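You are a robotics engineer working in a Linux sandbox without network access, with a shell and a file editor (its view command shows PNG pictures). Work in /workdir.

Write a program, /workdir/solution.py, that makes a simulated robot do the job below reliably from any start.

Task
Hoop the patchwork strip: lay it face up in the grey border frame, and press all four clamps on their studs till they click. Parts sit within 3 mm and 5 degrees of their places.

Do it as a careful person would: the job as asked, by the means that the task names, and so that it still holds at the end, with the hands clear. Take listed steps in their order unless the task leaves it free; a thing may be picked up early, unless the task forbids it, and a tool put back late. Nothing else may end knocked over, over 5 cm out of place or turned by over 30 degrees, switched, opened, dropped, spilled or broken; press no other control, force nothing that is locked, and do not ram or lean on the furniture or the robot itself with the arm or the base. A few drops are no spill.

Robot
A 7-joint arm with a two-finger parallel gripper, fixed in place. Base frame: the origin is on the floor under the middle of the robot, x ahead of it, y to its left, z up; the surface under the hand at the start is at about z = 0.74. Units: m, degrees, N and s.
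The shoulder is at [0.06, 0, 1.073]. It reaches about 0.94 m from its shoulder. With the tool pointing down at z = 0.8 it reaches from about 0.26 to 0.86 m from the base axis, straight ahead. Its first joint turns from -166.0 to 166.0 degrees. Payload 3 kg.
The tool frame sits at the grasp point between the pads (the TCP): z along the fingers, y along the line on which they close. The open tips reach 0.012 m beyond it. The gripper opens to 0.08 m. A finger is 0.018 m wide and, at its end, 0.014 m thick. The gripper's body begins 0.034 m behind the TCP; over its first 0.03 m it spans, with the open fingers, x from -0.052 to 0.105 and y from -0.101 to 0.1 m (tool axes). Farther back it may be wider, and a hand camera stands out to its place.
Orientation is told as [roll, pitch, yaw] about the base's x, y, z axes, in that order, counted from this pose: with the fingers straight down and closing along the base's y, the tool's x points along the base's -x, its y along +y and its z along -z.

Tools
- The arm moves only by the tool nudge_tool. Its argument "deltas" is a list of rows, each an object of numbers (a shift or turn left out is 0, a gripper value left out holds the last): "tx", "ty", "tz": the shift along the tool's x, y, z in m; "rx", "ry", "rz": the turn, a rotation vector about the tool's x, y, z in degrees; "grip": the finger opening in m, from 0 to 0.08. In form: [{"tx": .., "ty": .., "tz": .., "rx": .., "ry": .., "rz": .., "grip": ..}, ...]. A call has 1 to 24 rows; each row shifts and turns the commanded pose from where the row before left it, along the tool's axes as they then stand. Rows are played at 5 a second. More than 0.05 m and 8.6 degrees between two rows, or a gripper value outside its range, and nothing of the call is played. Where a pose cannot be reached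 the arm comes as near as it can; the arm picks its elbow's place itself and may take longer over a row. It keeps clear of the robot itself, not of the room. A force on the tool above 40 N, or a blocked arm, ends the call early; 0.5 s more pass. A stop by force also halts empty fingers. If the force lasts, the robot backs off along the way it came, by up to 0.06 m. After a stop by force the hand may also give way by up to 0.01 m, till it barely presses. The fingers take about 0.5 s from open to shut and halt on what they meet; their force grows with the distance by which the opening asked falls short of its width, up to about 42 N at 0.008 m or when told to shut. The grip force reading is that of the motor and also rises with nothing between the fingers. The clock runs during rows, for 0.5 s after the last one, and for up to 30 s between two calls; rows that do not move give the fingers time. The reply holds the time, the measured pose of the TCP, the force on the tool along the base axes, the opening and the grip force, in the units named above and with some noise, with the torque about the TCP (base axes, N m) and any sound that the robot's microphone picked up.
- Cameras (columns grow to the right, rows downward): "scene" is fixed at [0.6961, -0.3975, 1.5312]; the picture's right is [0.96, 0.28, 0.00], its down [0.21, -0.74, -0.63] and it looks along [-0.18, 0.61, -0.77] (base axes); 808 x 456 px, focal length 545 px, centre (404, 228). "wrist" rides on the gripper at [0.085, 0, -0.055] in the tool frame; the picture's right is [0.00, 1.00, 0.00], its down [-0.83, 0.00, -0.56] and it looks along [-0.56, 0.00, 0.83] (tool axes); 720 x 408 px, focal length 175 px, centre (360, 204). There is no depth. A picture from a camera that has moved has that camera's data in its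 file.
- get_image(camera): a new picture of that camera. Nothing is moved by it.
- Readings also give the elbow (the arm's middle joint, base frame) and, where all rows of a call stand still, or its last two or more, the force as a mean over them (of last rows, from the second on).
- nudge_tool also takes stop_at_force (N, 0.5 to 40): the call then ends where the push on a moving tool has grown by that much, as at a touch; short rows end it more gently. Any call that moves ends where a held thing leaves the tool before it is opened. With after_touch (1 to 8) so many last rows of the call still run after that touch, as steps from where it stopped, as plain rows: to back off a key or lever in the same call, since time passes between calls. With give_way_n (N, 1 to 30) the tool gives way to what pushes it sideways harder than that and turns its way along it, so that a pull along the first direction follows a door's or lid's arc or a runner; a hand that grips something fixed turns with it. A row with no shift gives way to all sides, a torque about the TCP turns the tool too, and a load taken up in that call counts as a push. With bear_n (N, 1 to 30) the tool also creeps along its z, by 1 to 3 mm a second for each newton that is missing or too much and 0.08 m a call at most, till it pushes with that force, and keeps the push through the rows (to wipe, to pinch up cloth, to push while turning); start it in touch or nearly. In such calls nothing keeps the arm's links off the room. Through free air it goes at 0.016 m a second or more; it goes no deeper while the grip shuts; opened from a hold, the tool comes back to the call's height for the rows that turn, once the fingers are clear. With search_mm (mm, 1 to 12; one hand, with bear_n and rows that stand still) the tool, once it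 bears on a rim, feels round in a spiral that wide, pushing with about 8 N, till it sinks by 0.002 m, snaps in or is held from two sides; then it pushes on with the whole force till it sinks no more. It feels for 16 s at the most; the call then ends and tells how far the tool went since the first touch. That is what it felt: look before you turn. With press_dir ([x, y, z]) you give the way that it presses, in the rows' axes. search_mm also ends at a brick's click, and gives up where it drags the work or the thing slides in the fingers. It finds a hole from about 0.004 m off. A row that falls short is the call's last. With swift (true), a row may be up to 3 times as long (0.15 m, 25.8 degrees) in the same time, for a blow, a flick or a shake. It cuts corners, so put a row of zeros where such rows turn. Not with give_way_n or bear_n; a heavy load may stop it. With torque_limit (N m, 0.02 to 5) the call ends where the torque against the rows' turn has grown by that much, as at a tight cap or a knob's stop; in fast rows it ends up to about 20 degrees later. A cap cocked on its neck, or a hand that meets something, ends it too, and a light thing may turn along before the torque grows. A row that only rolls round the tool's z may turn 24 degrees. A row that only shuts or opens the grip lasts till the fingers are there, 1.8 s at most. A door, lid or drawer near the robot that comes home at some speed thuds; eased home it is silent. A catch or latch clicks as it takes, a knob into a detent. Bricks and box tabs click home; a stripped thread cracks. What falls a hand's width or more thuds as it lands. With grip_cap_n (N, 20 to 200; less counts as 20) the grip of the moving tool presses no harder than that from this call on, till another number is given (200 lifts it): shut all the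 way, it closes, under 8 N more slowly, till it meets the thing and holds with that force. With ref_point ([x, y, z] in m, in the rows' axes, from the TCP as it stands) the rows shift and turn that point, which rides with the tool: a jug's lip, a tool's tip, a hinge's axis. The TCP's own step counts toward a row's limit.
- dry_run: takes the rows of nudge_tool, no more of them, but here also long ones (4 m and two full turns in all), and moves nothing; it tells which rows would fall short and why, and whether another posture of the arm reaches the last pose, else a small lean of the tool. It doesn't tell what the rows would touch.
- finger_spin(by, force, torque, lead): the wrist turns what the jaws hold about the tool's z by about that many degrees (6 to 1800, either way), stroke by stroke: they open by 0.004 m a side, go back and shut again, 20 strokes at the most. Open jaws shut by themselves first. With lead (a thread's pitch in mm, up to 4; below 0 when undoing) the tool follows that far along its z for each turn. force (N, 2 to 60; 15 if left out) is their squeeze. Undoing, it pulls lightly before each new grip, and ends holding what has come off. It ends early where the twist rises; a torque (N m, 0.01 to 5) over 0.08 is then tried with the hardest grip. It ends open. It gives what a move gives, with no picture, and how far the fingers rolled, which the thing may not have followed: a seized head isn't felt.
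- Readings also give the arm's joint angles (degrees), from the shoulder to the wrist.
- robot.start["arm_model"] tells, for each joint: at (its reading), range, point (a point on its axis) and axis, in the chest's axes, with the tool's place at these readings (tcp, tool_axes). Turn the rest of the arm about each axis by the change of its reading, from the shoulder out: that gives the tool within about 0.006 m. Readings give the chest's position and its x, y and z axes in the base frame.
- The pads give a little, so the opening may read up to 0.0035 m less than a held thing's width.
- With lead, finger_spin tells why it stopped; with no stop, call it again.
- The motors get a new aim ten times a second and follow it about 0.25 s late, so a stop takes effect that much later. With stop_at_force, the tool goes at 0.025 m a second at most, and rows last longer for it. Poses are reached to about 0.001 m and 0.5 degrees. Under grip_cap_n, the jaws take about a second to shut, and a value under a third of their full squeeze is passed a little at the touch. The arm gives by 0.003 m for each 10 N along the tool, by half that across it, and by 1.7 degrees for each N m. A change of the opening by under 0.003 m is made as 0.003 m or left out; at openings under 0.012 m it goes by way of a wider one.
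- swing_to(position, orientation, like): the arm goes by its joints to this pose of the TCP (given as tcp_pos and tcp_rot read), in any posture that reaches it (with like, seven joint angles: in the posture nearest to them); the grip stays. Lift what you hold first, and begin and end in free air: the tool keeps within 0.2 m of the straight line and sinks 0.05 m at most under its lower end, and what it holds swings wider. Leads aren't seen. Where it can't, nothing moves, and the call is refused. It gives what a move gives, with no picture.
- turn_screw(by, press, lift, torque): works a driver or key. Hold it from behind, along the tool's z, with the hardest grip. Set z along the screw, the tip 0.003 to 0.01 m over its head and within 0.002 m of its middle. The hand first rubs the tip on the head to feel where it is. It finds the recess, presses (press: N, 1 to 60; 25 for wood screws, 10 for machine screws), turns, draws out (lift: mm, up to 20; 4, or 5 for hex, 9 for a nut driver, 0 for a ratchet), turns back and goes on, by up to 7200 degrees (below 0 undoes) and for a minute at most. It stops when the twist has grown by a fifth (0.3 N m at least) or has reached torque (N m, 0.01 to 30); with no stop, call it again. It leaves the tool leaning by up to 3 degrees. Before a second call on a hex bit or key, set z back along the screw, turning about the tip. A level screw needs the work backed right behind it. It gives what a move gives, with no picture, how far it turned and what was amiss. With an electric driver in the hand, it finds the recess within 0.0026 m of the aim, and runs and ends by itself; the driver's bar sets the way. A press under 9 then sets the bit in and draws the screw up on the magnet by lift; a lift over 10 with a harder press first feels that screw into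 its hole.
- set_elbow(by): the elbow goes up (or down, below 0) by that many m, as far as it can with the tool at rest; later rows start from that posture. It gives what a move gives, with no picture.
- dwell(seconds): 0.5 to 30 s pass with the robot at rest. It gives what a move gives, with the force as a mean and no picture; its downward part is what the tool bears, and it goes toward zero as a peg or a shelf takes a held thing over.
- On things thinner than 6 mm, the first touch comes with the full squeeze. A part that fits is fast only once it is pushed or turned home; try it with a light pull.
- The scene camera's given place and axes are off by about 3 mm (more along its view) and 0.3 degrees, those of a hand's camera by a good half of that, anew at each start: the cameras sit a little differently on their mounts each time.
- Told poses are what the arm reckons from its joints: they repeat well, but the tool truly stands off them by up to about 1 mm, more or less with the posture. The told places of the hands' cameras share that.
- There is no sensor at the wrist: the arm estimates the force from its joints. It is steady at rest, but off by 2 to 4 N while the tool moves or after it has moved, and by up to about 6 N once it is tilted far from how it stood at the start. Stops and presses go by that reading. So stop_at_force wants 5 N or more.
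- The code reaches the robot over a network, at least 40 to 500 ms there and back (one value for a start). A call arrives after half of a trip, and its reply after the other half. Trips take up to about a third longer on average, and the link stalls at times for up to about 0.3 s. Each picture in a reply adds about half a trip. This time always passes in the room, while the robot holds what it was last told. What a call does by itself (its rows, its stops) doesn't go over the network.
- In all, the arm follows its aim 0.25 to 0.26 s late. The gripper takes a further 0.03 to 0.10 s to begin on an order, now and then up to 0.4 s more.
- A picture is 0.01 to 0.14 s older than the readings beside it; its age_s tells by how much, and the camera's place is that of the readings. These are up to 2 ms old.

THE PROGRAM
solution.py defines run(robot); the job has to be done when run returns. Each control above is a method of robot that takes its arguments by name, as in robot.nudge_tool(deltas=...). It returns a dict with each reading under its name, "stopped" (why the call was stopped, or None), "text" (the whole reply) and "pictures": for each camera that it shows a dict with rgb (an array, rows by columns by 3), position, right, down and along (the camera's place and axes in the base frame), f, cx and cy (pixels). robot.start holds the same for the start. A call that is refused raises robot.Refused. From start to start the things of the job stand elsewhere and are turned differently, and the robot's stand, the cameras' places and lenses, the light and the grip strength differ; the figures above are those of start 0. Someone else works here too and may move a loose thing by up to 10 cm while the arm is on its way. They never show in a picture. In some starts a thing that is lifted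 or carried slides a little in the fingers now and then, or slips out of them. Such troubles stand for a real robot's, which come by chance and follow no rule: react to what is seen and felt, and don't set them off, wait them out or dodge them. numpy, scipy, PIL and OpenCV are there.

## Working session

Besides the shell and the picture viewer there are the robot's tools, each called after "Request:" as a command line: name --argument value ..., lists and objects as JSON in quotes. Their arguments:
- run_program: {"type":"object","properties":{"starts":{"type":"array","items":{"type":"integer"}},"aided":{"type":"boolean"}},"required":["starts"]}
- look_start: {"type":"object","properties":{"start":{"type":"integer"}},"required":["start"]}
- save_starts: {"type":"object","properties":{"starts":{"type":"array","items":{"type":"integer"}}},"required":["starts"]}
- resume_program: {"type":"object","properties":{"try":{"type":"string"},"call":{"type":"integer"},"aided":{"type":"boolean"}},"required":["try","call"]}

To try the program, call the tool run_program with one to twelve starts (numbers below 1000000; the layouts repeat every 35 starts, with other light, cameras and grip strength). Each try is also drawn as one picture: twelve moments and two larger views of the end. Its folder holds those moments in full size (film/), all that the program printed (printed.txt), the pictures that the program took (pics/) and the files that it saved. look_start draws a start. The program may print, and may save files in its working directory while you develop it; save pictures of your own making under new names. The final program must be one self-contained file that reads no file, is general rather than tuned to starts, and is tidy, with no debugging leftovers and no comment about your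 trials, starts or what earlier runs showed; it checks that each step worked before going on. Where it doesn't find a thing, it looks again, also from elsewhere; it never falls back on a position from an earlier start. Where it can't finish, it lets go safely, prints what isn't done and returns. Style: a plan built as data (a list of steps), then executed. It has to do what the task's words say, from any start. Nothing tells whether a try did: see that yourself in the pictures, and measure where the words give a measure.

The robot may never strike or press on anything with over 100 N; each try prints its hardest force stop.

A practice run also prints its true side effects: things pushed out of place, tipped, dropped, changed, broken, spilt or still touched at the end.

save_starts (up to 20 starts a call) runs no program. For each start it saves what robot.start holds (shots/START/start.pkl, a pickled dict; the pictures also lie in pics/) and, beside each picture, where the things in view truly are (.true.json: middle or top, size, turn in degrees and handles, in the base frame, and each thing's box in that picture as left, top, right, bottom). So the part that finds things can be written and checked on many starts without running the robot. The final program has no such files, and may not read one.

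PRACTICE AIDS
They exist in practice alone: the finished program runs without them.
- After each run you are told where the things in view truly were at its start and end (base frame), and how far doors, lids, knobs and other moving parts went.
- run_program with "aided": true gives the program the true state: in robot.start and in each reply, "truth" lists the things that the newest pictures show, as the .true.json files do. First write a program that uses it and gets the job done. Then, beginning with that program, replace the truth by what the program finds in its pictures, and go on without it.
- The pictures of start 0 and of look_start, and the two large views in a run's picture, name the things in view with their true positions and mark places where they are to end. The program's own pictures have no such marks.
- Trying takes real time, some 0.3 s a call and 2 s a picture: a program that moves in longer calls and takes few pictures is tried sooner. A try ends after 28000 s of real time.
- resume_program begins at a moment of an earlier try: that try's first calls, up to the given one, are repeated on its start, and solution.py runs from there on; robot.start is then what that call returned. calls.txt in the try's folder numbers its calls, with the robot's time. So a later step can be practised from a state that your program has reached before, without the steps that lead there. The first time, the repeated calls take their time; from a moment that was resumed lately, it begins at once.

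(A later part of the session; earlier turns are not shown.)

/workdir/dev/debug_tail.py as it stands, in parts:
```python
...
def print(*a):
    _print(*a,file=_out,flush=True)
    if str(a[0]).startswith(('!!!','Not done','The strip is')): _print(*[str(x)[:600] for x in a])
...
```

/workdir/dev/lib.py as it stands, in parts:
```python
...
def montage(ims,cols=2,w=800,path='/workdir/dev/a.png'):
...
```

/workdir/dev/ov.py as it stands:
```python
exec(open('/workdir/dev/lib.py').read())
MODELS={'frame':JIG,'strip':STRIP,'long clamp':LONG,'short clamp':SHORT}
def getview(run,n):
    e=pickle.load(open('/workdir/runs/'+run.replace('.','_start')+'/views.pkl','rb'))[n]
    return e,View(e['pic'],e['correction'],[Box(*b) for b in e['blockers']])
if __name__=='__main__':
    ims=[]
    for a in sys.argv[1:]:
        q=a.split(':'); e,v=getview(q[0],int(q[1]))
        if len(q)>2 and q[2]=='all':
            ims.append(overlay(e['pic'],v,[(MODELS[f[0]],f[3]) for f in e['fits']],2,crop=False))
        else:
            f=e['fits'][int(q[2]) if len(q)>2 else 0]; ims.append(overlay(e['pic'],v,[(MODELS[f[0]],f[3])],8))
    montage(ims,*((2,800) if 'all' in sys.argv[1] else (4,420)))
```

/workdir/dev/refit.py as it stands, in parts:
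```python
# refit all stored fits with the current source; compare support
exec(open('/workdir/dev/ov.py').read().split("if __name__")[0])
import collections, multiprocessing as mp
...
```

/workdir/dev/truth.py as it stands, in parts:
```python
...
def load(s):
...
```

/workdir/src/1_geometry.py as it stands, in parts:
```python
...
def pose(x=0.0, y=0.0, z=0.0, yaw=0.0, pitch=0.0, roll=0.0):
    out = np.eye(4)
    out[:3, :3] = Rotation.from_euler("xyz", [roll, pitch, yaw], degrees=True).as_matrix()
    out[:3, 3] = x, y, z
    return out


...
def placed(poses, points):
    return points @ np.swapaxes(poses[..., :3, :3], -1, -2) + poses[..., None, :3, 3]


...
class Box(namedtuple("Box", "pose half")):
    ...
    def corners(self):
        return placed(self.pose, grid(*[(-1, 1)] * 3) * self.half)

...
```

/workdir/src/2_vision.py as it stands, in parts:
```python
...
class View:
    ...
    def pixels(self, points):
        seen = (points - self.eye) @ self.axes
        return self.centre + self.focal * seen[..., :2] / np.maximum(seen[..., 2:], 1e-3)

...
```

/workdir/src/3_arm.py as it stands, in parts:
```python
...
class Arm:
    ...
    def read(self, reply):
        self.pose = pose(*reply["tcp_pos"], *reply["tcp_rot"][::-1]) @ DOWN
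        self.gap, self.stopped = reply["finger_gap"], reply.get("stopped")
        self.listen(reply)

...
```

View /workdir/dev/a.png

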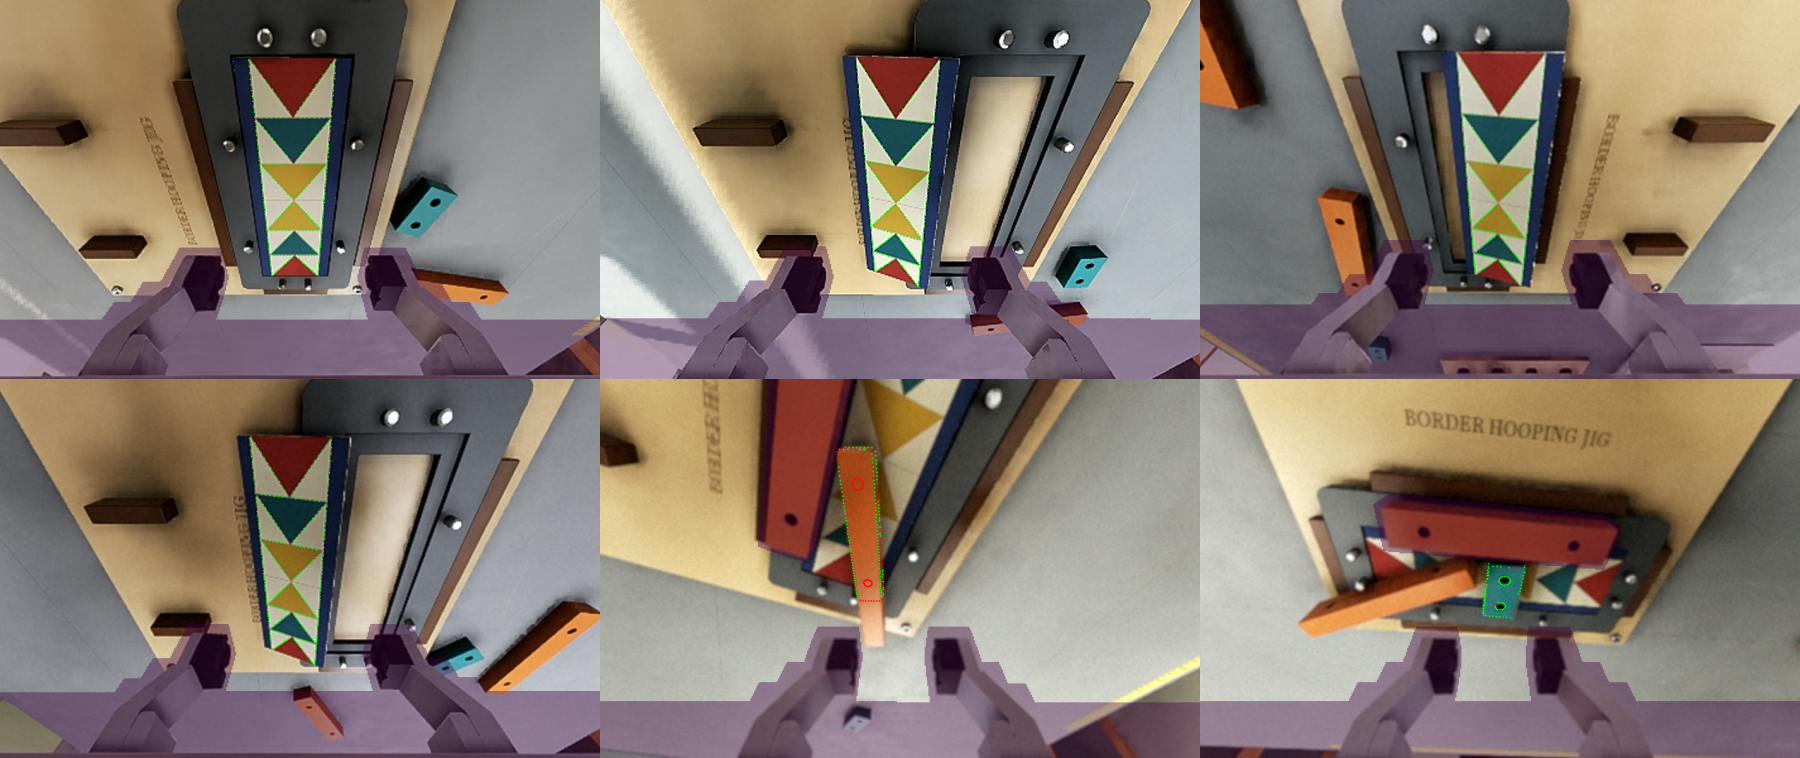

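```bash
cd /workdir && for f in $(grep -l "left the tool" runs/01[1-4]*/log.txt); do echo "## $f $(grep -m1 'find_jig frame' $f | cut -c1-50)"; awk '/pick\/grip/{g=$0} /pick\/measure_held/{h=$0} /follow.*left the tool/{print g; print h; print; w=1} w&&/judged.*sup (0.9|1.0)/{print; w=0}' $f | cut -c1-150; done; sed -n '/INJECTED drop of long/,/near long/p' runs/015_start62/log.txt | grep -v "search\|/grip\|travel\|rise" | cut -c1-190 | head -24
```

```text
## runs/011_start1/log.txt    pic2 find_jig frame (614.8,288.1,757.7) y-89.9 
340.3 clamp/bring/pick/grip n2 [200] [0.8581, 0.2273, 0.7602] [-6.1, -19.7, 77.6] e1.2/0.2 F[-0.2, 0.0, 0.1] g0.0212/45.4 
   pic41 clamp/bring/pick/measure_held long clamp (860.7,231.6,785.1) y-103.0 t1.4 sup 0.93 moved [-1.2, -0.2, -0.6, -4.3, 0.2, 1.5]
346.0 set_aside/travel/move/follow n12  [0.6261, 0.2603, 0.7977] [-5.6, -19.7, 85.9] e135.6/4.7 F[-0.4, 1.1, -0.6] g0.0/35.3 stopped in row 7: the hel
   pic42 approach/measure/examine/judged long clamp (700.1,253.4,755.3) y-85.5 t4.0 sup 0.91 moved [0.9, -3.2, 3.6, -2.7, -1.3, -0.9]
## runs/012_start1/log.txt    pic2 find_jig frame (614.7,288.0,758.0) y-89.9 
100.9 clamp/bring/pick/grip n2 [200] [0.4939, 0.2874, 0.755] [-0.2, 0.1, 89.5] e[0.5, 0.4, 0.3]/0.4 F[0.8, -0.8, -1.0] g0.0211/45.8 
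   pic15 clamp/bring/pick/measure_held long clamp (493.6,287.3,785.6) y89.7 t0.4 sup 0.93 moved [0.3, -0.4, 0.7, 0.0, -0.2, 0.2]
104.8 line_up/travel/move/follow n5  [0.5797, 0.2872, 0.7921] [0.0, 0.5, 90.0] e[0.9, -0.6, -0.5]/0.1 F[0.3, 0.9, -1.3] g0.0/35.2 stopped in row 5: th
   pic16 approach/measure/examine/judged long clamp (578.7,288.2,770.1) y87.9 t5.2 sup 1.00 moved [-2.5, -0.0, -1.1, -1.8, -2.6, -0.5]
## runs/013_start48/log.txt    pic2 find_jig frame (661.7,286.8,756.6) y-90.0 
84.7 clamp/bring/pick/grip n2 [200] [0.5848, 0.097, 0.7548] [0.3, 0.3, 28.2] e[0.2, -0.2, 0.2]/0.4 F[-0.6, 0.1, 0.5] g0.021/50.2 
   pic9 clamp/bring/pick/measure_held long clamp (510.3,380.5,786.6) y94.9 t1.0 sup 0.89 moved [0.1, 0.4, 1.2, -0.1, -0.8, -0.2]
86.3 pick/rise/move/follow n6  [0.5848, 0.0969, 0.7938] [0.3, 0.3, 28.2] e[0.2, -0.3, 0.4]/0.4 F[-0.4, -0.6, -0.8] g0.0/38.3 stopped in row 5: the hel
   pic13 approach/measure/examine/judged long clamp (584.8,99.4,746.1) y-152.6 t2.5 sup 0.99 moved [1.8, 0.4, 4.7, -3.3, -2.4, -0.0]
## runs/014_start50/log.txt    pic2 find_jig frame (664.3,239.8,754.3) y-89.6 
21.5 lay/bring/pick/grip n2 [20] [0.8016, 0.2381, 0.7758] [0.1, -0.2, 90.2] e[-0.5, -0.1, -0.1]/0.2 F[0.8, -0.2, 1.5] g0.0542/14.9 
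   pic5 lay/bring/pick/measure_held strip (801.7,238.3,779.5) y90.2 t0.1 sup 1.00 moved [0.1, 0.0, -0.3, 0.0, -0.0, -0.0]
24.8 line_up/travel/move/follow n6  [0.6802, 0.2385, 0.7883] [0.0, -0.2, 90.3] e[18.0, -0.2, -0.4]/0.2 F[0.1, -0.3, 2.2] g0.0504/0.1 stopped in row 4:
   pic6 approach/measure/examine/judged strip (733.4,238.7,756.2) y90.2 t11.4 sup 1.00 moved [-0.5, 0.7, 0.6, -0.9, -0.1, 0.1]
## runs/014_start52/log.txt    pic2 find_jig frame (612.2,186.3,758.4) y-90.0 
94.2 clamp/bring/pick/grip n2 [60] [0.4539, 0.1474, 0.7555] [0.0, -0.2, 134.7] e[0.1, 0.1, 0.8]/0.1 F[0.8, -2.7, -0.9] g0.0212/39.1 
   pic15 clamp/bring/pick/measure_held long clamp (453.8,147.0,785.5) y135.0 t0.5 sup 0.91 moved [-0.3, -0.2, 0.5, 0.1, -0.3, 0.3]
98.5 line_up/travel/move/follow n8  [0.5791, 0.1885, 0.7939] [-0.4, 0.3, 89.7] e[-0.1, 0.4, 0.5]/0.3 F[0.6, -0.4, -1.3] g0.0/30.0 stopped in row 8: th
   pic16 approach/measure/examine/judged long clamp (579.9,188.0,765.2) y90.2 t1.1 sup 0.96 moved [-0.3, -0.3, 6.6, 6.6, 5.2, 0.4]
## runs/014_start53/log.txt    pic2 find_jig frame (614.0,-112.5,755.9) y-89.7
23.0 lay/bring/pick/grip n2 [20] [0.7539, -0.1132, 0.7757] [-0.1, -0.1, 90.1] e[0.2, -0.2, 0.1]/0.3 F[1.0, -2.4, 2.1] g0.0544/15.7 
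   pic5 lay/bring/pick/measure_held strip (754.3,-112.9,780.2) y-89.7 t0.3 sup 1.00 moved [-0.0, 0.5, 0.0, 0.2, -0.0, 0.2]
27.3 line_up/travel/move/follow n6  [0.6405, -0.1138, 0.789] [0.1, -0.1, 90.1] e[27.5, -0.9, 0.4]/0.1 F[1.6, -1.9, -0.4] g0.0504/0.0 stopped in row 4:
   pic6 approach/measure/examine/judged strip (692.5,-111.5,755.1) y-89.7 t9.6 sup 1.00 moved [-0.0, 0.1, -0.5, -1.1, 0.5, 0.5]
163.9 clamp/bring/pick/grip n2 [60] [0.8463, 0.069, 0.7544] [-0.1, -0.1, 82.9] e[0.2, -0.5, -0.3]/0.1 F[0.8, -0.8, 1.1] g0.0212/40.7 
   pic15 clamp/bring/pick/measure_held long clamp (742.2,-310.1,783.0) y70.8 t0.3 sup 1.00 moved [-0.0, -0.3, -1.3, -0.1, -0.3, 0.1]
165.4 pick/rise/move/follow n6  [0.8464, 0.0682, 0.7918] [-0.2, -0.1, 82.9] e[0.3, -1.3, -0.9]/0.2 F[2.2, -0.3, 0.7] g0.0/32.0 stopped in row 4: the h
   pic19 approach/measure/examine/judged long clamp (850.1,76.1,746.4) y-90.5 t0.7 sup 1.00 moved [0.8, 0.8, -4.1, 0.6, 4.2, 0.8]
!!!!! 111.2 INJECTED drop of long clamp at (2.1,34.2,37.1) y-0.1 t9.6
press on the far long clamp: INJECTED drop of long clamp at (2.1,34.2,37.1) y-0.1 t9.6
   grasp c3.7 room4.4 off0 z8.5 lean0 sl0 w22/34 stretch 0.536
   pic14 approach/measure/examine/judged long clamp (647.0,187.3,759.0) y89.2 t0.1 sup 0.48 moved [-2.2, 0.5, 1.0, 0.0, 0.1, 0.2]
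   pic14 approach/measure/examine/judged long clamp (646.7,185.8,766.2) y89.4 t2.1 sup 0.98 moved [0.4, 1.0, -4.1, 3.4, -3.9, -0.7]
   pic14 approach/measure/examine/judged long clamp (646.7,185.7,766.3) y89.4 t1.7 sup 0.96 moved [0.5, 1.1, -4.4, 4.5, -4.0, -0.5]
   pic14 approach/measure/examine/judged long clamp (646.7,185.7,766.3) y89.4 t1.9 sup 0.96 moved [0.6, 1.1, -4.8, 4.3, -4.1, -0.4]
   pic14 approach/measure/examine/judged long clamp (645.7,185.5,766.8) y89.4 t7.4 sup 0.94 moved [0.5, -0.6, -4.9, -2.6, -3.9, 0.8]
   pic14 approach/measure/examine/judged long clamp (645.9,185.6,766.5) y89.4 t5.5 sup 0.95 moved [-0.0, -0.6, -3.7, 0.6, -3.3, 1.1]
   grasp c0.0 room5.9 off0 z3.0 lean0 sl0 w22/34 stretch 0.529
   pic15 clamp/inspect long clamp (646.5,185.8,765.8) y-90.5 t0.5 sup 0.95 moved [-0.1, -0.4, 0.6, 0.1, 0.5, -0.5]
   pic15 clamp/inspect/measure_frame frame (612.5,185.6,758.2) y-90.0 t0.0 sup 0.74 moved [0.8, -0.8, 0.2, -0.0, -0.0, 0.1]
   INSPECT long clamp [-0.18, -0.51, 0.58, 0.1, 0.5, -0.53]
129.1 press/touch/lower/follow n14 [5] [0.6463, 0.186, 0.7858] [-0.1, 0.0, 89.6] e[-0.1, 0.2, 6.0]/0.1 F[1.4, -0.4, 0.6] g0.0/26.0 TOUCH10
132.8 press/press/lower/follow n22 [33] [0.6468, 0.1865, 0.7847] [-0.1, 0.0, 89.6] e[0.4, 0.7, 27.5]/0.1 F[0.5, -0.5, 4.3] g0.0/26.6 heard: snap | TOUCH15
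   pic16 clamp/inspect long clamp (647.3,185.9,764.4) y-90.5 t2.3 sup 0.96 moved [-0.2, 0.4, -0.7, -2.3, 0.1, -0.5]
   pic16 clamp/inspect/measure_frame frame (613.6,186.1,758.2) y-90.3 t0.0 sup 0.76 moved [0.4, 0.3, 0.2, 0.0, 0.0, -0.2]
   INSPECT long clamp [-0.03, -0.76, -0.79, -2.31, 0.05, -0.13]
===== press on the near long clamp
!!!!! 159.3 INJECTED drop of long clamp at (-48.5,-25.0,35.7) y21.7 t0.1
press on the near long clamp: INJECTED drop of long clamp at (-48.5,-25.0,35.7) y21.7 t0.1
```

```bash
cd /workdir && python - <<'E'
exec(open('dev/ov.py').read().split("if __name__")[0])
ims=[]
L=pickle.load(open('/workdir/runs/015_start62/views.pkl','rb'))
P=pose(.6,.256,.769,-64)
for n in range(19,38):
    e,v=getview('015.62',n)
    if e['pic']['f']>300: continue
    side=placed(np.linalg.inv(P),v.eye[None])[0]
    px=v.pixels(Box(P,np.array([.07,.015,.015])).corners()); lo=np.maximum(px.min(0)-5,0).astype(int); hi=(px.max(0)+5).astype(int)
    print(n,np.round(side*1e3),lo,hi)
    if abs(side[1])>.045 and len(ims)<6 and (hi>lo+10).all(): 
        im=cv2.resize(e['pic']['rgb'][lo[1]:hi[1],lo[0]:hi[0],::-1],None,fx=4,fy=4,interpolation=cv2.INTER_CUBIC); cv2.putText(im,f'{n} {side[1]*1e3:.0f}',(5,30),0,1,(255,255,255),2); ims.append(im)
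montage(ims,3,500)
E
grep -n "" runs/015_start62/calls.txt | awk '$2>157 && $2<172' | head
```

```text
19 [ 84. -27. 111.] [274 107] [364 287]
20 [ 28.  13. 131.] [210  43] [447 187]
21 [  15. -148.  131.] [269 214] [421 280]
22 [ -2.  27. 138.] [359  70] [431 286]
23 [-15.  60. 123.] [305 100] [539 226]
24 [ -33. -102.  123.] [196 174] [392 251]
25 [98. 12. 95.] [352 132] [427 311]
26 [ 39.  49. 116.] [220 119] [441 236]
27 [  29. -113.  116.] [274 197] [453 276]
28 [  7.  21. 127.] [359  28] [427 272]
29 [-25.  55. 122.] [308  98] [553 217]
30 [ -33. -108.  121.] [188 174] [384 258]
31 [98. 14. 94.] [355 132] [431 312]
32 [  2.  -9. 136.] [323  74] [382 289]
33 [-23.  28. 123.] [282  53] [561 183]
34 [ -21. -136.  123.] [203 195] [378 277]
35 [ 273. -109.   98.] [298 290] [363 369]
36 [ 294. -101.   77.] [291 319] [358 393]
37 [100.  60. 110.] [170 164] [362 271]
79:79 158.0 s nudge_tool
80:80 159.3 s nudge_tool
81:81 160.5 s nudge_tool
82:82 162.6 s nudge_tool
83:83 164.2 s nudge_tool
84:84 165.3 s nudge_tool
85:85 165.5 s get_image
86:86 171.7 s nudge_tool
87:87 171.9 s get_image
```

View /workdir/dev/a.png

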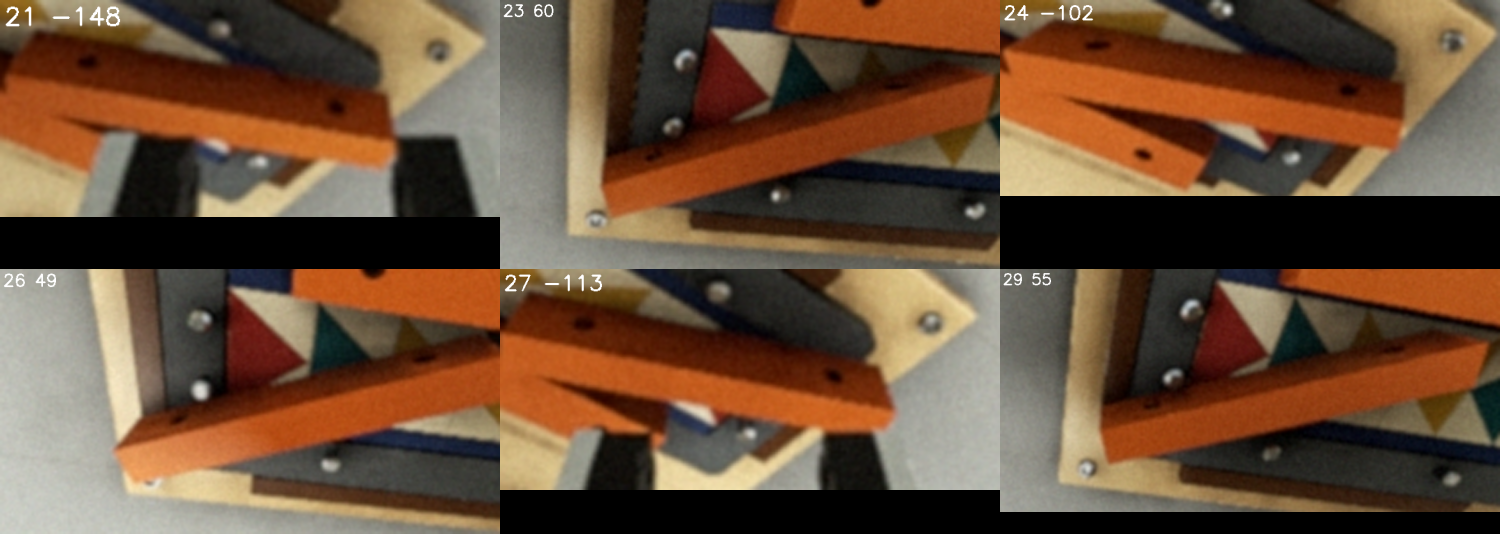

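```bash
cd /workdir; ls; cat src/1_geometry.py src/2_vision.py
```

```text
dev
pics
runs
shots
solution.py
src
start0
"""Hoop a patchwork strip: lay it in the border frame and snap the four clamps on.

The scene camera shows roughly where things are.  The hand camera then measures each part
before it is taken, and again in the fingers together with the frame before it is put down.
Poses are 4 x 4 matrices in the base frame; a part's x runs along it and its z points up.
The jig's origin is the middle of the frame's top, with y toward the strip's rest.
"""
import contextlib
import functools
import itertools
import re
from collections import namedtuple

import cv2
import numpy as np
from scipy.spatial.transform import Rotation

MM = 0.001
UP = np.array([0.0, 0.0, 1.0])


# ---------------------------------------------------------------------------- geometry

def pose(x=0.0, y=0.0, z=0.0, yaw=0.0, pitch=0.0, roll=0.0):
    out = np.eye(4)
    out[:3, :3] = Rotation.from_euler("xyz", [roll, pitch, yaw], degrees=True).as_matrix()
    out[:3, 3] = x, y, z
    return out


def twists(steps):
    """Poses from rows of (shift, rotation vector in degrees)."""
    steps = np.atleast_2d(steps)
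    out = np.tile(np.eye(4), (len(steps), 1, 1))
    out[:, :3, :3] = Rotation.from_rotvec(steps[:, 3:], degrees=True).as_matrix()
    out[:, :3, 3] = steps[:, :3]
    return out


def step_between(a, b):
    """The shift and rotation vector that lead from pose a to pose b, in a's axes."""
    step = np.linalg.inv(a) @ b
    return np.r_[step[:3, 3], Rotation.from_matrix(step[:3, :3]).as_rotvec(degrees=True)]


def placed(poses, points):
    return points @ np.swapaxes(poses[..., :3, :3], -1, -2) + poses[..., None, :3, 3]


def shifted(start, by):
    out = start.copy()
    out[..., :3, 3] += by
    return out


def at_height(start, z):
    return shifted(start, UP * (z - start[2, 3]))


def yaw_of(part):
    return np.degrees(np.arctan2(part[1, 0], part[0, 0]))


def level(part):
    return pose(*part[:3, 3], yaw_of(part))


def tilt_of(part):
    return np.degrees(np.arccos(min(1.0, abs(part[2, 2]))))


def apart(a, b):
    return np.linalg.norm(a[:2, 3] - b[:2, 3])


def grid(*axes):
    return np.array(list(itertools.product(*axes)), float)


class Box(namedtuple("Box", "pose half")):
    @classmethod
    def spanning(cls, xs, ys, zs):
        ends = np.array([xs, ys, zs]) * MM
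        return cls(pose(*ends.mean(1)), np.abs(ends[:, 1] - ends[:, 0]) / 2)

    def moved(self, by):
        return Box(by @ self.pose, self.half)

    def corners(self):
        return placed(self.pose, grid(*[(-1, 1)] * 3) * self.half)

    def edge_points(self, spacing, faces=2):
        """Points on the box's edges, or with faces=1 all over its surface."""
        unit = grid(*[np.linspace(-1, 1, int(2 * h / spacing) + 2) for h in self.half])
        return placed(self.pose, unit[(np.abs(unit) == 1).sum(1) >= faces] * self.half)

    def distance(self, points):
        """Signed distance of points from the box."""
        beyond = np.abs((points - self.pose[:3, 3]) @ self.pose[:3, :3]) - self.half
        return np.linalg.norm(np.maximum(beyond, 0), axis=-1) + np.minimum(beyond.max(-1), 0)

    def covers(self, points, margin=0.0):
        """Whether points lie over or under the box."""
        beyond = np.abs((points - self.pose[:3, 3]) @ self.pose[:3, :3]) - self.half
        return (beyond[..., :2] < margin).all(-1)


def clearance(points, boxes):
    return min(box.distance(points).min() for box in boxes)


# ---------------------------------------------------------------------------- the workplace

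TABLE_Z = 0.740
FRAME_Z = TABLE_Z + 18 * MM
STUD_HEIGHT = 8 * MM

BENCH = Box.spanning((-550, 420), (-370, 410), (-60, -18))
BOARD = Box.spanning((-125, 125), (-72, 188), (-18, -9))
FRAME = Box.spanning((-100, 100), (-48, 48), (-9, 0))
STOPS = [Box.spanning((-70, 70), (49 * s, 58 * s), (-9, -2)) for s in (1, -1)] + [
    Box.spanning((101 * s, 110 * s), (-30, 30), (-9, -2)) for s in (1, -1)]
STUDS = [Box.spanning((x - 3, x + 3), (y - 3, y + 3), (0, 8))
         for x, y in np.r_[grid((-40, 40), (-34.5, 34.5)), grid((-87, 87), (-11, 11))]]
RESTS = [Box.spanning((37 * s, 47 * s), (120, 160), (-9, 7)) for s in (1, -1)]
STRIP_REST = pose(0, 140 * MM, 8.5 * MM)
# The neighbouring job's parts and its leaning instruction card, and the railing behind the bench.
KEEP_OUT = [Box.spanning((297, 365), (-70, 160), (-18, 20)),
            Box.spanning((430, 700), (-80, 170), (-18, 90)),
            Box.spanning((0, 450), (0, 250), (0, 370)).moved(pose(0.255, 0.207, -0.018, roll=-23)),
            Box.spanning((255, 700), (207, 420), (-18, 0)),
            Box.spanning((-900, 900), (410, 600), (-18, 500))]

FINGERTIP = 12 * MM
PALM = Box.spanning((-52, 40), (-101, 101), (-130, -34))
HAND_BULK = [PALM, Box.spanning((40, 107), (-30, 30), (-100, -33)),
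             Box.spanning((-90, 90), (-90, 90), (-300, -110))]


def fingers(gap):
    """Both fingers at an opening, in the tool's frame: tips, flaring middles and roots."""
    inner = gap / MM / 2
    return [Box.spanning((-9, 9), (s * inner, s * (inner + thick)), zs) for s in (1, -1)
            for thick, zs in ((14.5, (-5, 12)), (21, (-13, -5)), (27, (-34, -13)))]



@functools.lru_cache(maxsize=None)
def hand_points(gap):
    return np.vstack([box.edge_points(5 * MM, faces=1 if box.pose[2, 3] > 0 else 2) for box in fingers(gap)]
                     + [box.edge_points(20 * MM) for box in HAND_BULK])

# ---------------------------------------------------------------------------- how things look

WHITE, BLUE, RED = (0.92, 0.90, 0.84), (0.17, 0.24, 0.48), (0.70, 0.21, 0.19)
TEAL, YELLOW = (0.17, 0.43, 0.47), (0.86, 0.73, 0.27)
WOOD, BROWN, DARK_GREY, GREY = (0.84, 0.73, 0.53), (0.36, 0.22, 0.14), (0.31, 0.32, 0.34), (0.55,) * 3


def opponent(rgb):
    """Colours as brightness and two stressed colour differences."""
    mix = np.array([[0.3, 1.5, 0], [0.3, -1.5, 1.2], [0.3, 0, -1.2]], np.float32)
    return np.asarray(rgb, np.float32) @ mix


def ramp(value, low, high):
    return np.clip((value - low) / (high - low), 0, 1)


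def line(start, end, face=UP, other_face=-UP, spacing=2.5 * MM):
    """Edge samples as (point, direction, normals of the two faces that meet there)."""
    start, end = np.array(start), np.array(end)
    length = np.linalg.norm(end - start)
    count = max(2, round(length / spacing))
    return [(start + (end - start) * (i + 0.5) / count, (end - start) / length, face, other_face)
            for i in range(count)]


def circle(x, y, z, radius):
    turns = np.linspace(0, 2 * np.pi, 20, endpoint=False)
    return [((x + radius * c, y + radius * s, z), (-s, c, 0), UP, -UP)
            for c, s in zip(np.cos(turns), np.sin(turns))]


def box_lines(box):
    samples, axes = [], np.eye(3)
    for along, (s, t) in itertools.product(range(3), grid((-1, 1), (-1, 1))):
        a, b = s * axes[along - 1], t * axes[along - 2]
        middle, half = box.pose[:3, 3] + (a + b) * box.half, axes[along] * (box.half - MM)
        samples += line(middle - half, middle + half, a, b)
    return samples


class Model:
    """A thing's looks: spots with the colour that they should show, and edges."""
    layer, faintest = "colour", 0.004

    def paint(self, eyes):
        return self.colours[None]

    def outline(self, eye):
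        """Printed lines and the edges that bound the thing, seen from a place in its own frame."""
        points, directions, face, other_face = np.swapaxes(self.edges, 0, 1)
        shown = (((eye - points) * face).sum(1) > 0) != (((eye - points) * other_face).sum(1) > 0)
        return points[shown], directions[shown]


class Jig(Model):
    key, threshold = "wood", 0.6

    def __init__(self):
        spots = np.r_[grid(np.linspace(-140, 140, 15), np.linspace(-87, 203, 15), [-18]),
                      grid(np.linspace(-105, 105, 15), np.linspace(-54, 54, 9), [-18])] * MM
        colours = np.tile(GREY, (len(spots), 1))
        window = Box.spanning((-72, 72), (-20, 20), (-10, -9))
        for box, colour in [(BOARD, WOOD), *[(s, BROWN) for s in STOPS], (FRAME, DARK_GREY), (window, WOOD)]:
            inside = (np.abs(spots - box.pose[:3, 3]) <= box.half)[:, :2].all(1)
            spots[inside, 2], colours[inside] = box.pose[2, 3] + box.half[2], colour
        bare = (np.abs(spots - STRIP_REST[:3, 3])[:, :2] > (0.095, 0.04)).any(1)
        self.spots, self.colours = spots[bare], opponent(colours[bare])
        self.key_spots = spots[bare & (colours == WOOD).all(1)]
        # Only beside its corners does the frame stand out against the wood.
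        edges = np.array(box_lines(FRAME))
        x, y = np.abs(edges[:, 0, :2].T) / MM
        studs = [e for stud in STUDS for e in circle(*stud.pose[:2, 3], 7 * MM, 3 * MM)[::2]]
        self.edges = np.r_[edges[((x > 73) & (x < 95)) | ((y > 32) & (y < 43))], studs]


class Strip(Model):
    name, key, threshold = "strip", "yellow", 0.7
    box = Box.spanning((-80, 80), (-27.5, 27.5), (-1.5, 1.5))
    count, tip_heights, squeeze, off_centre, drop = 1, (-1.5 * MM,), (0.052, 20), 20 * MM, 11 * MM

    def __init__(self):
        length, _, top = self.box.half
        patch, border = length / 3, 19.8 * MM
        self.spots = grid(np.linspace(-0.077, 0.077, 30), np.linspace(-0.024, 0.024, 9), [top])
        x, y = np.abs(self.spots[:, :2].T)
        colours = np.array([YELLOW, TEAL, RED])[(x // patch).astype(int)]
        colours[y > border * (x % patch) / patch] = WHITE
        colours[y > border] = BLUE
        self.colours, self.key_spots = opponent(colours), self.spots[(colours == YELLOW).all(1)]
        edges = []
        for side in (border, -border):
            edges += line((-length, side, top), (length, side, top))
            for end, n in grid((patch, -patch), range(3)):
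                edges += line((end * n, 0, top), (end * (n + 1), side, top))[1:-1]
                if n < 2:
                    edges += line((end * (n + 1), 0, top), (end * (n + 1), side, top))[1:-1]
        self.edges = np.array(edges)


class Clamp(Model):
    threshold, faintest = 0.66, 0.015
    count, tip_heights, squeeze, drop = 2, (3 * MM, 0.5 * MM, 8.5 * MM), (0, 60), STUD_HEIGHT

    def __init__(self, name, layer, size, holes=()):
        self.name, self.layer, self.key = name, layer, layer
        self.box = Box(np.eye(4), np.array(size) * MM / 2)
        half = self.box.half
        self.off_centre = 4 * MM + half[0] / 5
        self.holes = grid(np.array(holes) * MM, [0], [half[2]]).reshape(-1, 3)
        self.key_spots = grid(np.linspace(-0.9, 0.9, 9), (-0.6, 0, 0.6), [1]) * half
        rims = [Box(np.eye(4), half + (grow, grow, 0)).edge_points(0.012) for grow in (-1.5 * MM, 2 * MM, 5 * MM)]
        self.spots = np.vstack([self.key_spots, *rims])
        self.edges = np.array(box_lines(self.box) + [e for h in self.holes for e in circle(*h, 3.5 * MM)])
        # The top is lighter than the sides, so its edges show like printed lines.
        self.edges[self.edges[:, 0, 2] > half[2] - 0.1 * MM, 2:] = UP, -UP

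    def paint(self, eyes):
        """1 where the line of sight through a spot meets the clamp's top, less on its sides, else 0."""
        rays = self.spots - eyes[:, None]
        with np.errstate(divide="ignore", invalid="ignore"):
            a, b = [(s * self.box.half - eyes[:, None]) / rays for s in (-1, 1)]
        entry = np.minimum(a, b)
        met = entry.max(-1) <= np.maximum(a, b).min(-1)
        return (met * np.where(entry.argmax(-1) == 2, 1, 0.6))[..., None].astype(np.float32)


JIG, STRIP = Jig(), Strip()
LONG = Clamp("long clamp", "orange", (120, 22, 14), holes=(-40, 40))
SHORT = Clamp("short clamp", "teal", (42, 22, 14), holes=(-11, 11))


# ---------------------------------------------------------------------------- pictures

Fit = namedtuple("Fit", "pose support")
# How far a fit may leave its prior: shifts and turns in the thing's own axes.
LYING_FLAT = (2 * MM, 2 * MM, 0.4 * MM, 0.3, 0.3, 2)
LYING_ANY_WAY = (2 * MM, 2 * MM, 2 * MM, 4, 4, 2)
IN_ITS_STOPS = (1.5 * MM, 1.5 * MM, 0.4 * MM, 0.15, 0.15, 0.7)


class View:
    """One picture with its camera; whatever lies behind the blocking boxes is left out."""

    def __init__(self, picture, correction=0.0, blockers=()):
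        self.axes = np.column_stack([picture[k] for k in ("right", "down", "along")])
        self.eye = np.asarray(picture["position"], float) + correction
        self.focal, self.centre = picture["f"], np.array([picture["cx"], picture["cy"]]) - 0.5
        self.random = np.random.default_rng(0)
        self.layers = self.colour_layers(np.asarray(picture["rgb"], np.float32) / 255)
        self.clear = np.ones(self.layers["orange"].shape, np.uint8)
        for box in blockers:
            self.block(box)

    @staticmethod
    def colour_layers(rgb):
        high, low = rgb.max(2), rgb.min(2)
        greys = rgb[(high - low < 0.2 * high) & (high > 0.25) & (high < 0.9)]
        if len(greys):
            cast = np.median(greys / greys.mean(1, keepdims=True), axis=0)
            rgb = rgb / cast
        r, g, b = np.moveaxis(rgb, 2, 0)
        warm, golden = (r - g) / (r + g + 0.02), (g - b) / (g + b + 0.02)
        cool = g - r - 0.5 * np.abs(g - b)
        return {"colour": opponent(rgb),
                "light": opponent(rgb ** 2.2),
                "soft": cv2.GaussianBlur(opponent(np.sqrt(rgb + 0.02)), None, 1.0),
                "orange": ramp(warm, 0.04, 0.24) * ramp(r, 0.3, 0.55) * ramp(golden, 0.03, 0.12),
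                "teal": np.maximum(ramp(cool / (g + r + 0.05), 0.04, 0.3), ramp(cool, 0.03, 0.12)),
                "yellow": ramp(golden, 0.2, 0.4) * ramp(-warm, -0.16, -0.1) * ramp(r, 0.3, 0.5),
                "wood": ramp(golden, 0.04, 0.12) * ramp(-warm, -0.16, -0.1) * ramp(warm, -0.01, 0.02)}

    def block(self, box):
        points = Box(box.pose, box.half + 1.5 * MM).edge_points(0.005)
        points = points[(points - self.eye) @ self.axes[:, 2] > 5 * MM]
        if len(points) > 2:
            cv2.fillConvexPoly(self.clear, cv2.convexHull(self.pixels(points).astype(np.int32)), 0)

    def pixels(self, points):
        seen = (points - self.eye) @ self.axes
        return self.centre + self.focal * seen[..., :2] / np.maximum(seen[..., 2:], 1e-3)

    def sample(self, layer, pixels):
        values = cv2.remap(self.layers[layer], pixels.astype(np.float32), None, cv2.INTER_LINEAR)
        return values.reshape(*pixels.shape[:2], -1)

    def shows(self, pixels):
        return cv2.remap(self.clear, pixels.astype(np.float32), None, cv2.INTER_NEAREST) > 0

    def likeness(self, model, poses):
        """For each pose, how well the picture correlates with the model's paint."""
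        scores = []
        for batch in np.array_split(poses, len(poses) // 500 + 1):
            pixels = self.pixels(placed(batch, model.spots))
            weight = self.shows(pixels)[..., None].astype(np.float32)
            count = weight.sum(1, keepdims=True) + 1e-3
            eyes = np.einsum("nji,nj->ni", batch[:, :3, :3], self.eye - batch[:, :3, 3])
            got, want = [weight * (v - (weight * v).sum(1, keepdims=True) / count)
                         for v in (self.sample(model.layer, pixels), model.paint(eyes))]
            count = count.ravel()
            spread = ((got ** 2).sum((1, 2)) + model.faintest * count) * (want ** 2).sum((1, 2))
            scores.append((got * want).sum((1, 2)) / np.sqrt(spread + 1e-6)
                          * np.minimum(1, count / (0.7 * len(model.spots))))
        return np.concatenate(scores)

    def crispness(self, model, poses):
        """For each pose, how much of the model's outline lies on edges in the picture."""
        points, directions = model.outline(placed(np.linalg.inv(poses[0]), self.eye[None])[0])
        pixels, normals = self.projected_edges(poses, points, directions)
        change = self.sample("soft", pixels + 1.5 * normals) - self.sample("soft", pixels - 1.5 * normals)
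        change = np.linalg.norm(change, axis=-1)
        shown = self.shows(pixels)
        return (shown * change / (change + 0.1)).sum(1) / (shown.sum(1) + 10)

    def climb(self, judge, model, starts, spread, depth=0.0, rounds=12, tries=40):
        """Improve poses by ever smaller random steps, in their own axes and along the line of sight."""
        best = np.array(starts)
        for scale in np.geomspace(1, 0.06, rounds):
            noise = self.random.normal(size=(len(best), tries, 7)) * scale
            noise[:, 0] = 0
            trials = best[:, None] @ twists(noise[..., :6].reshape(-1, 6) * spread).reshape(-1, tries, 4, 4)
            sight = self.eye - trials[..., :3, 3]
            trials = shifted(trials, sight / sight[..., 2:] * noise[..., 6:] * depth)
            scores = judge(model, trials.reshape(-1, 4, 4)).reshape(-1, tries)
            best = trials[np.arange(len(best)), scores.argmax(1)]
        order = np.argsort(-scores.max(1))
        return best[order], scores.max(1)[order]

    def search(self, model, height, allowed, hints=(), seeds=2500, keep=10):
        """Level poses at a height that look like the model, with their scores, the best first."""
        rows, columns = np.nonzero((self.layers[model.key] > 0.3) & (self.clear > 0))
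        rays = np.c_[(np.c_[columns, rows] - self.centre) / self.focal, np.ones(len(rows))] @ self.axes.T
        rays = rays[rays[:, 2] < -0.2 * np.linalg.norm(rays, axis=1)]
        points = self.eye + rays * (height + model.key_spots[0, 2] - self.eye[2]) / rays[:, 2:]
        points = points[allowed(points)]
        if not len(points):
            return []
        # Thin them to an even grid, so that near things get no more seeds than far ones.
        points = points[np.unique(np.round(points[:, :2] / (3 * MM)), axis=0, return_index=True)[1]]
        poses = twists(np.c_[np.zeros((seeds, 5)), self.random.uniform(-180, 180, seeds)])
        anchors = np.einsum("nij,nj->ni", poses[:, :3, :3], self.random.choice(model.key_spots, seeds))
        poses[:, :3, 3] = self.random.choice(points, seeds) - anchors
        size = np.abs(model.spots[:, 0]).max()
        starts = []
        for candidate in poses[np.argsort(-self.likeness(model, poses))[:seeds // 8]]:
            if len(starts) < keep and all(apart(candidate, s) > size / 3 for s in starts):
                starts.append(candidate)
        found = []
        for candidate, score in zip(*self.climb(self.likeness, model, [*hints, *starts], (size / 6, size / 8, 0, 0, 0, 14))):
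            if allowed(candidate[None, :3, 3])[0] and all(apart(candidate, f) > size / 3 for f, _ in found):
                found.append((candidate, score))
        return found

    def examine(self, model, height, allowed, hint):
        """The exact pose of a part seen from close by, lying flat at the height or else any way; or None."""
        def judged(start, spread):
            at, support = self.fit(model, start, spread)
            likeness = self.likeness(model, at[None])[0]
            possible = allowed(at[None, :3, 3])[0] and model.box.moved(at).corners()[:, 2].min() > TABLE_Z - 3 * MM
            return Fit(at, possible * min(support, likeness + 0.15))

        fits = [judged(start, LYING_FLAT) for start, score in self.search(model, height, allowed, [hint])[:2]
                if score > model.threshold]
        if not any(fit.support > 0.85 for fit in fits):
            starts = [start for z in TABLE_Z + np.array([7, 17, 27]) * MM
                      for start, _ in self.search(model, z, allowed, keep=4)[:2]]
            if starts:
                starts, _ = self.climb(self.likeness, model, starts * 3, (3 * MM, 3 * MM, 0, 6, 6, 3), 6 * MM, rounds=20)
                fits += [judged(start, LYING_ANY_WAY) for start in starts[:5]]
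        best = max(fits, key=lambda fit: fit.support, default=Fit(None, 0.0))
        return best.pose if best.support > 0.68 else None

    def projected_edges(self, poses, points, directions):
        pixels = self.pixels(placed(poses, points))
        tangents = self.pixels(placed(poses, points + 1e-4 * directions)) - pixels
        return pixels, tangents[..., ::-1] * (1, -1) / (np.linalg.norm(tangents, axis=-1, keepdims=True) + 1e-12)

    def edge_pixels(self, model, at, reach):
        """For the model's edges in view: points, normals in the picture, the edge found, its strength."""
        points, directions = model.outline(placed(np.linalg.inv(at), self.eye[None])[0])
        pixels, normals = self.projected_edges(at, points, directions)
        tangents = normals[:, ::-1] * (-1, 1)
        offsets = np.arange(-reach - 0.5, reach + 0.51, 0.25)
        across = pixels[:, None] + normals[:, None] * offsets[:, None]
        change, sharp = [np.linalg.norm(sum(s * self.sample(layer, across + (0.7 * s * normals + t * tangents)[:, None])
                                            for s in (-1, 1) for t in (-0.8, 0, 0.8)), axis=-1) / 3
                         for layer in ("colour", "light")]
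        peak = (change * np.exp(-0.5 * (offsets / reach) ** 2)).argmax(1)
        near = np.abs(np.arange(len(offsets)) - peak[:, None]) <= 4
        # In the shade a smaller change makes an edge.
        brightness = self.sample("colour", pixels[:, None])[:, 0, 0]
        strength = (change * near).max(1) / np.sqrt(np.minimum(1, 2 * brightness + 0.04))
        # A blurred edge lies truly only in linear light.
        hump = np.maximum(sharp - 0.6 * (sharp * near).max(1, keepdims=True), 0) * near + 1e-9 * near
        found = pixels + normals * ((hump * offsets).sum(1) / hump.sum(1))[:, None]
        shown = self.shows(across).all(1)
        return points[shown], normals[shown], found[shown], strength[shown]

    def fit(self, model, prior, spread):
        """Snap the model's edges to the picture's; the pose may leave the prior by about the spread."""
        at = self.climb(self.crispness, model, [prior] * 6, spread)[0][0]
        stiffness = np.diag(1 / np.square(spread))
        nudges = twists(np.diag([1e-5] * 3 + [1e-2] * 3))
        for reach in (3, 2, 2):
            points, normals, found, strength = self.edge_pixels(model, at, reach)
            if len(points) < 12:
                return Fit(prior, 0.0)
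            for _ in range(3):
                pixels = self.pixels(placed(at, points))
                miss = ((found - pixels) * normals).sum(1)
                slopes = ((self.pixels(placed(at @ nudges, points)) - pixels) * normals).sum(2).T
                slopes /= [1e-5] * 3 + [1e-2] * 3
                weight = 2 * ramp(strength, 0.03, 0.25) / (1 + (4 * miss / reach) ** 2)
                pull = stiffness @ step_between(prior, at)
                normal = slopes.T * weight @ slopes + stiffness
                at = at @ twists(np.linalg.solve(normal, slopes.T * weight @ miss - pull))[0]
        return Fit(at, np.mean((np.abs(miss) < 0.8) & (strength > 0.05)))
```

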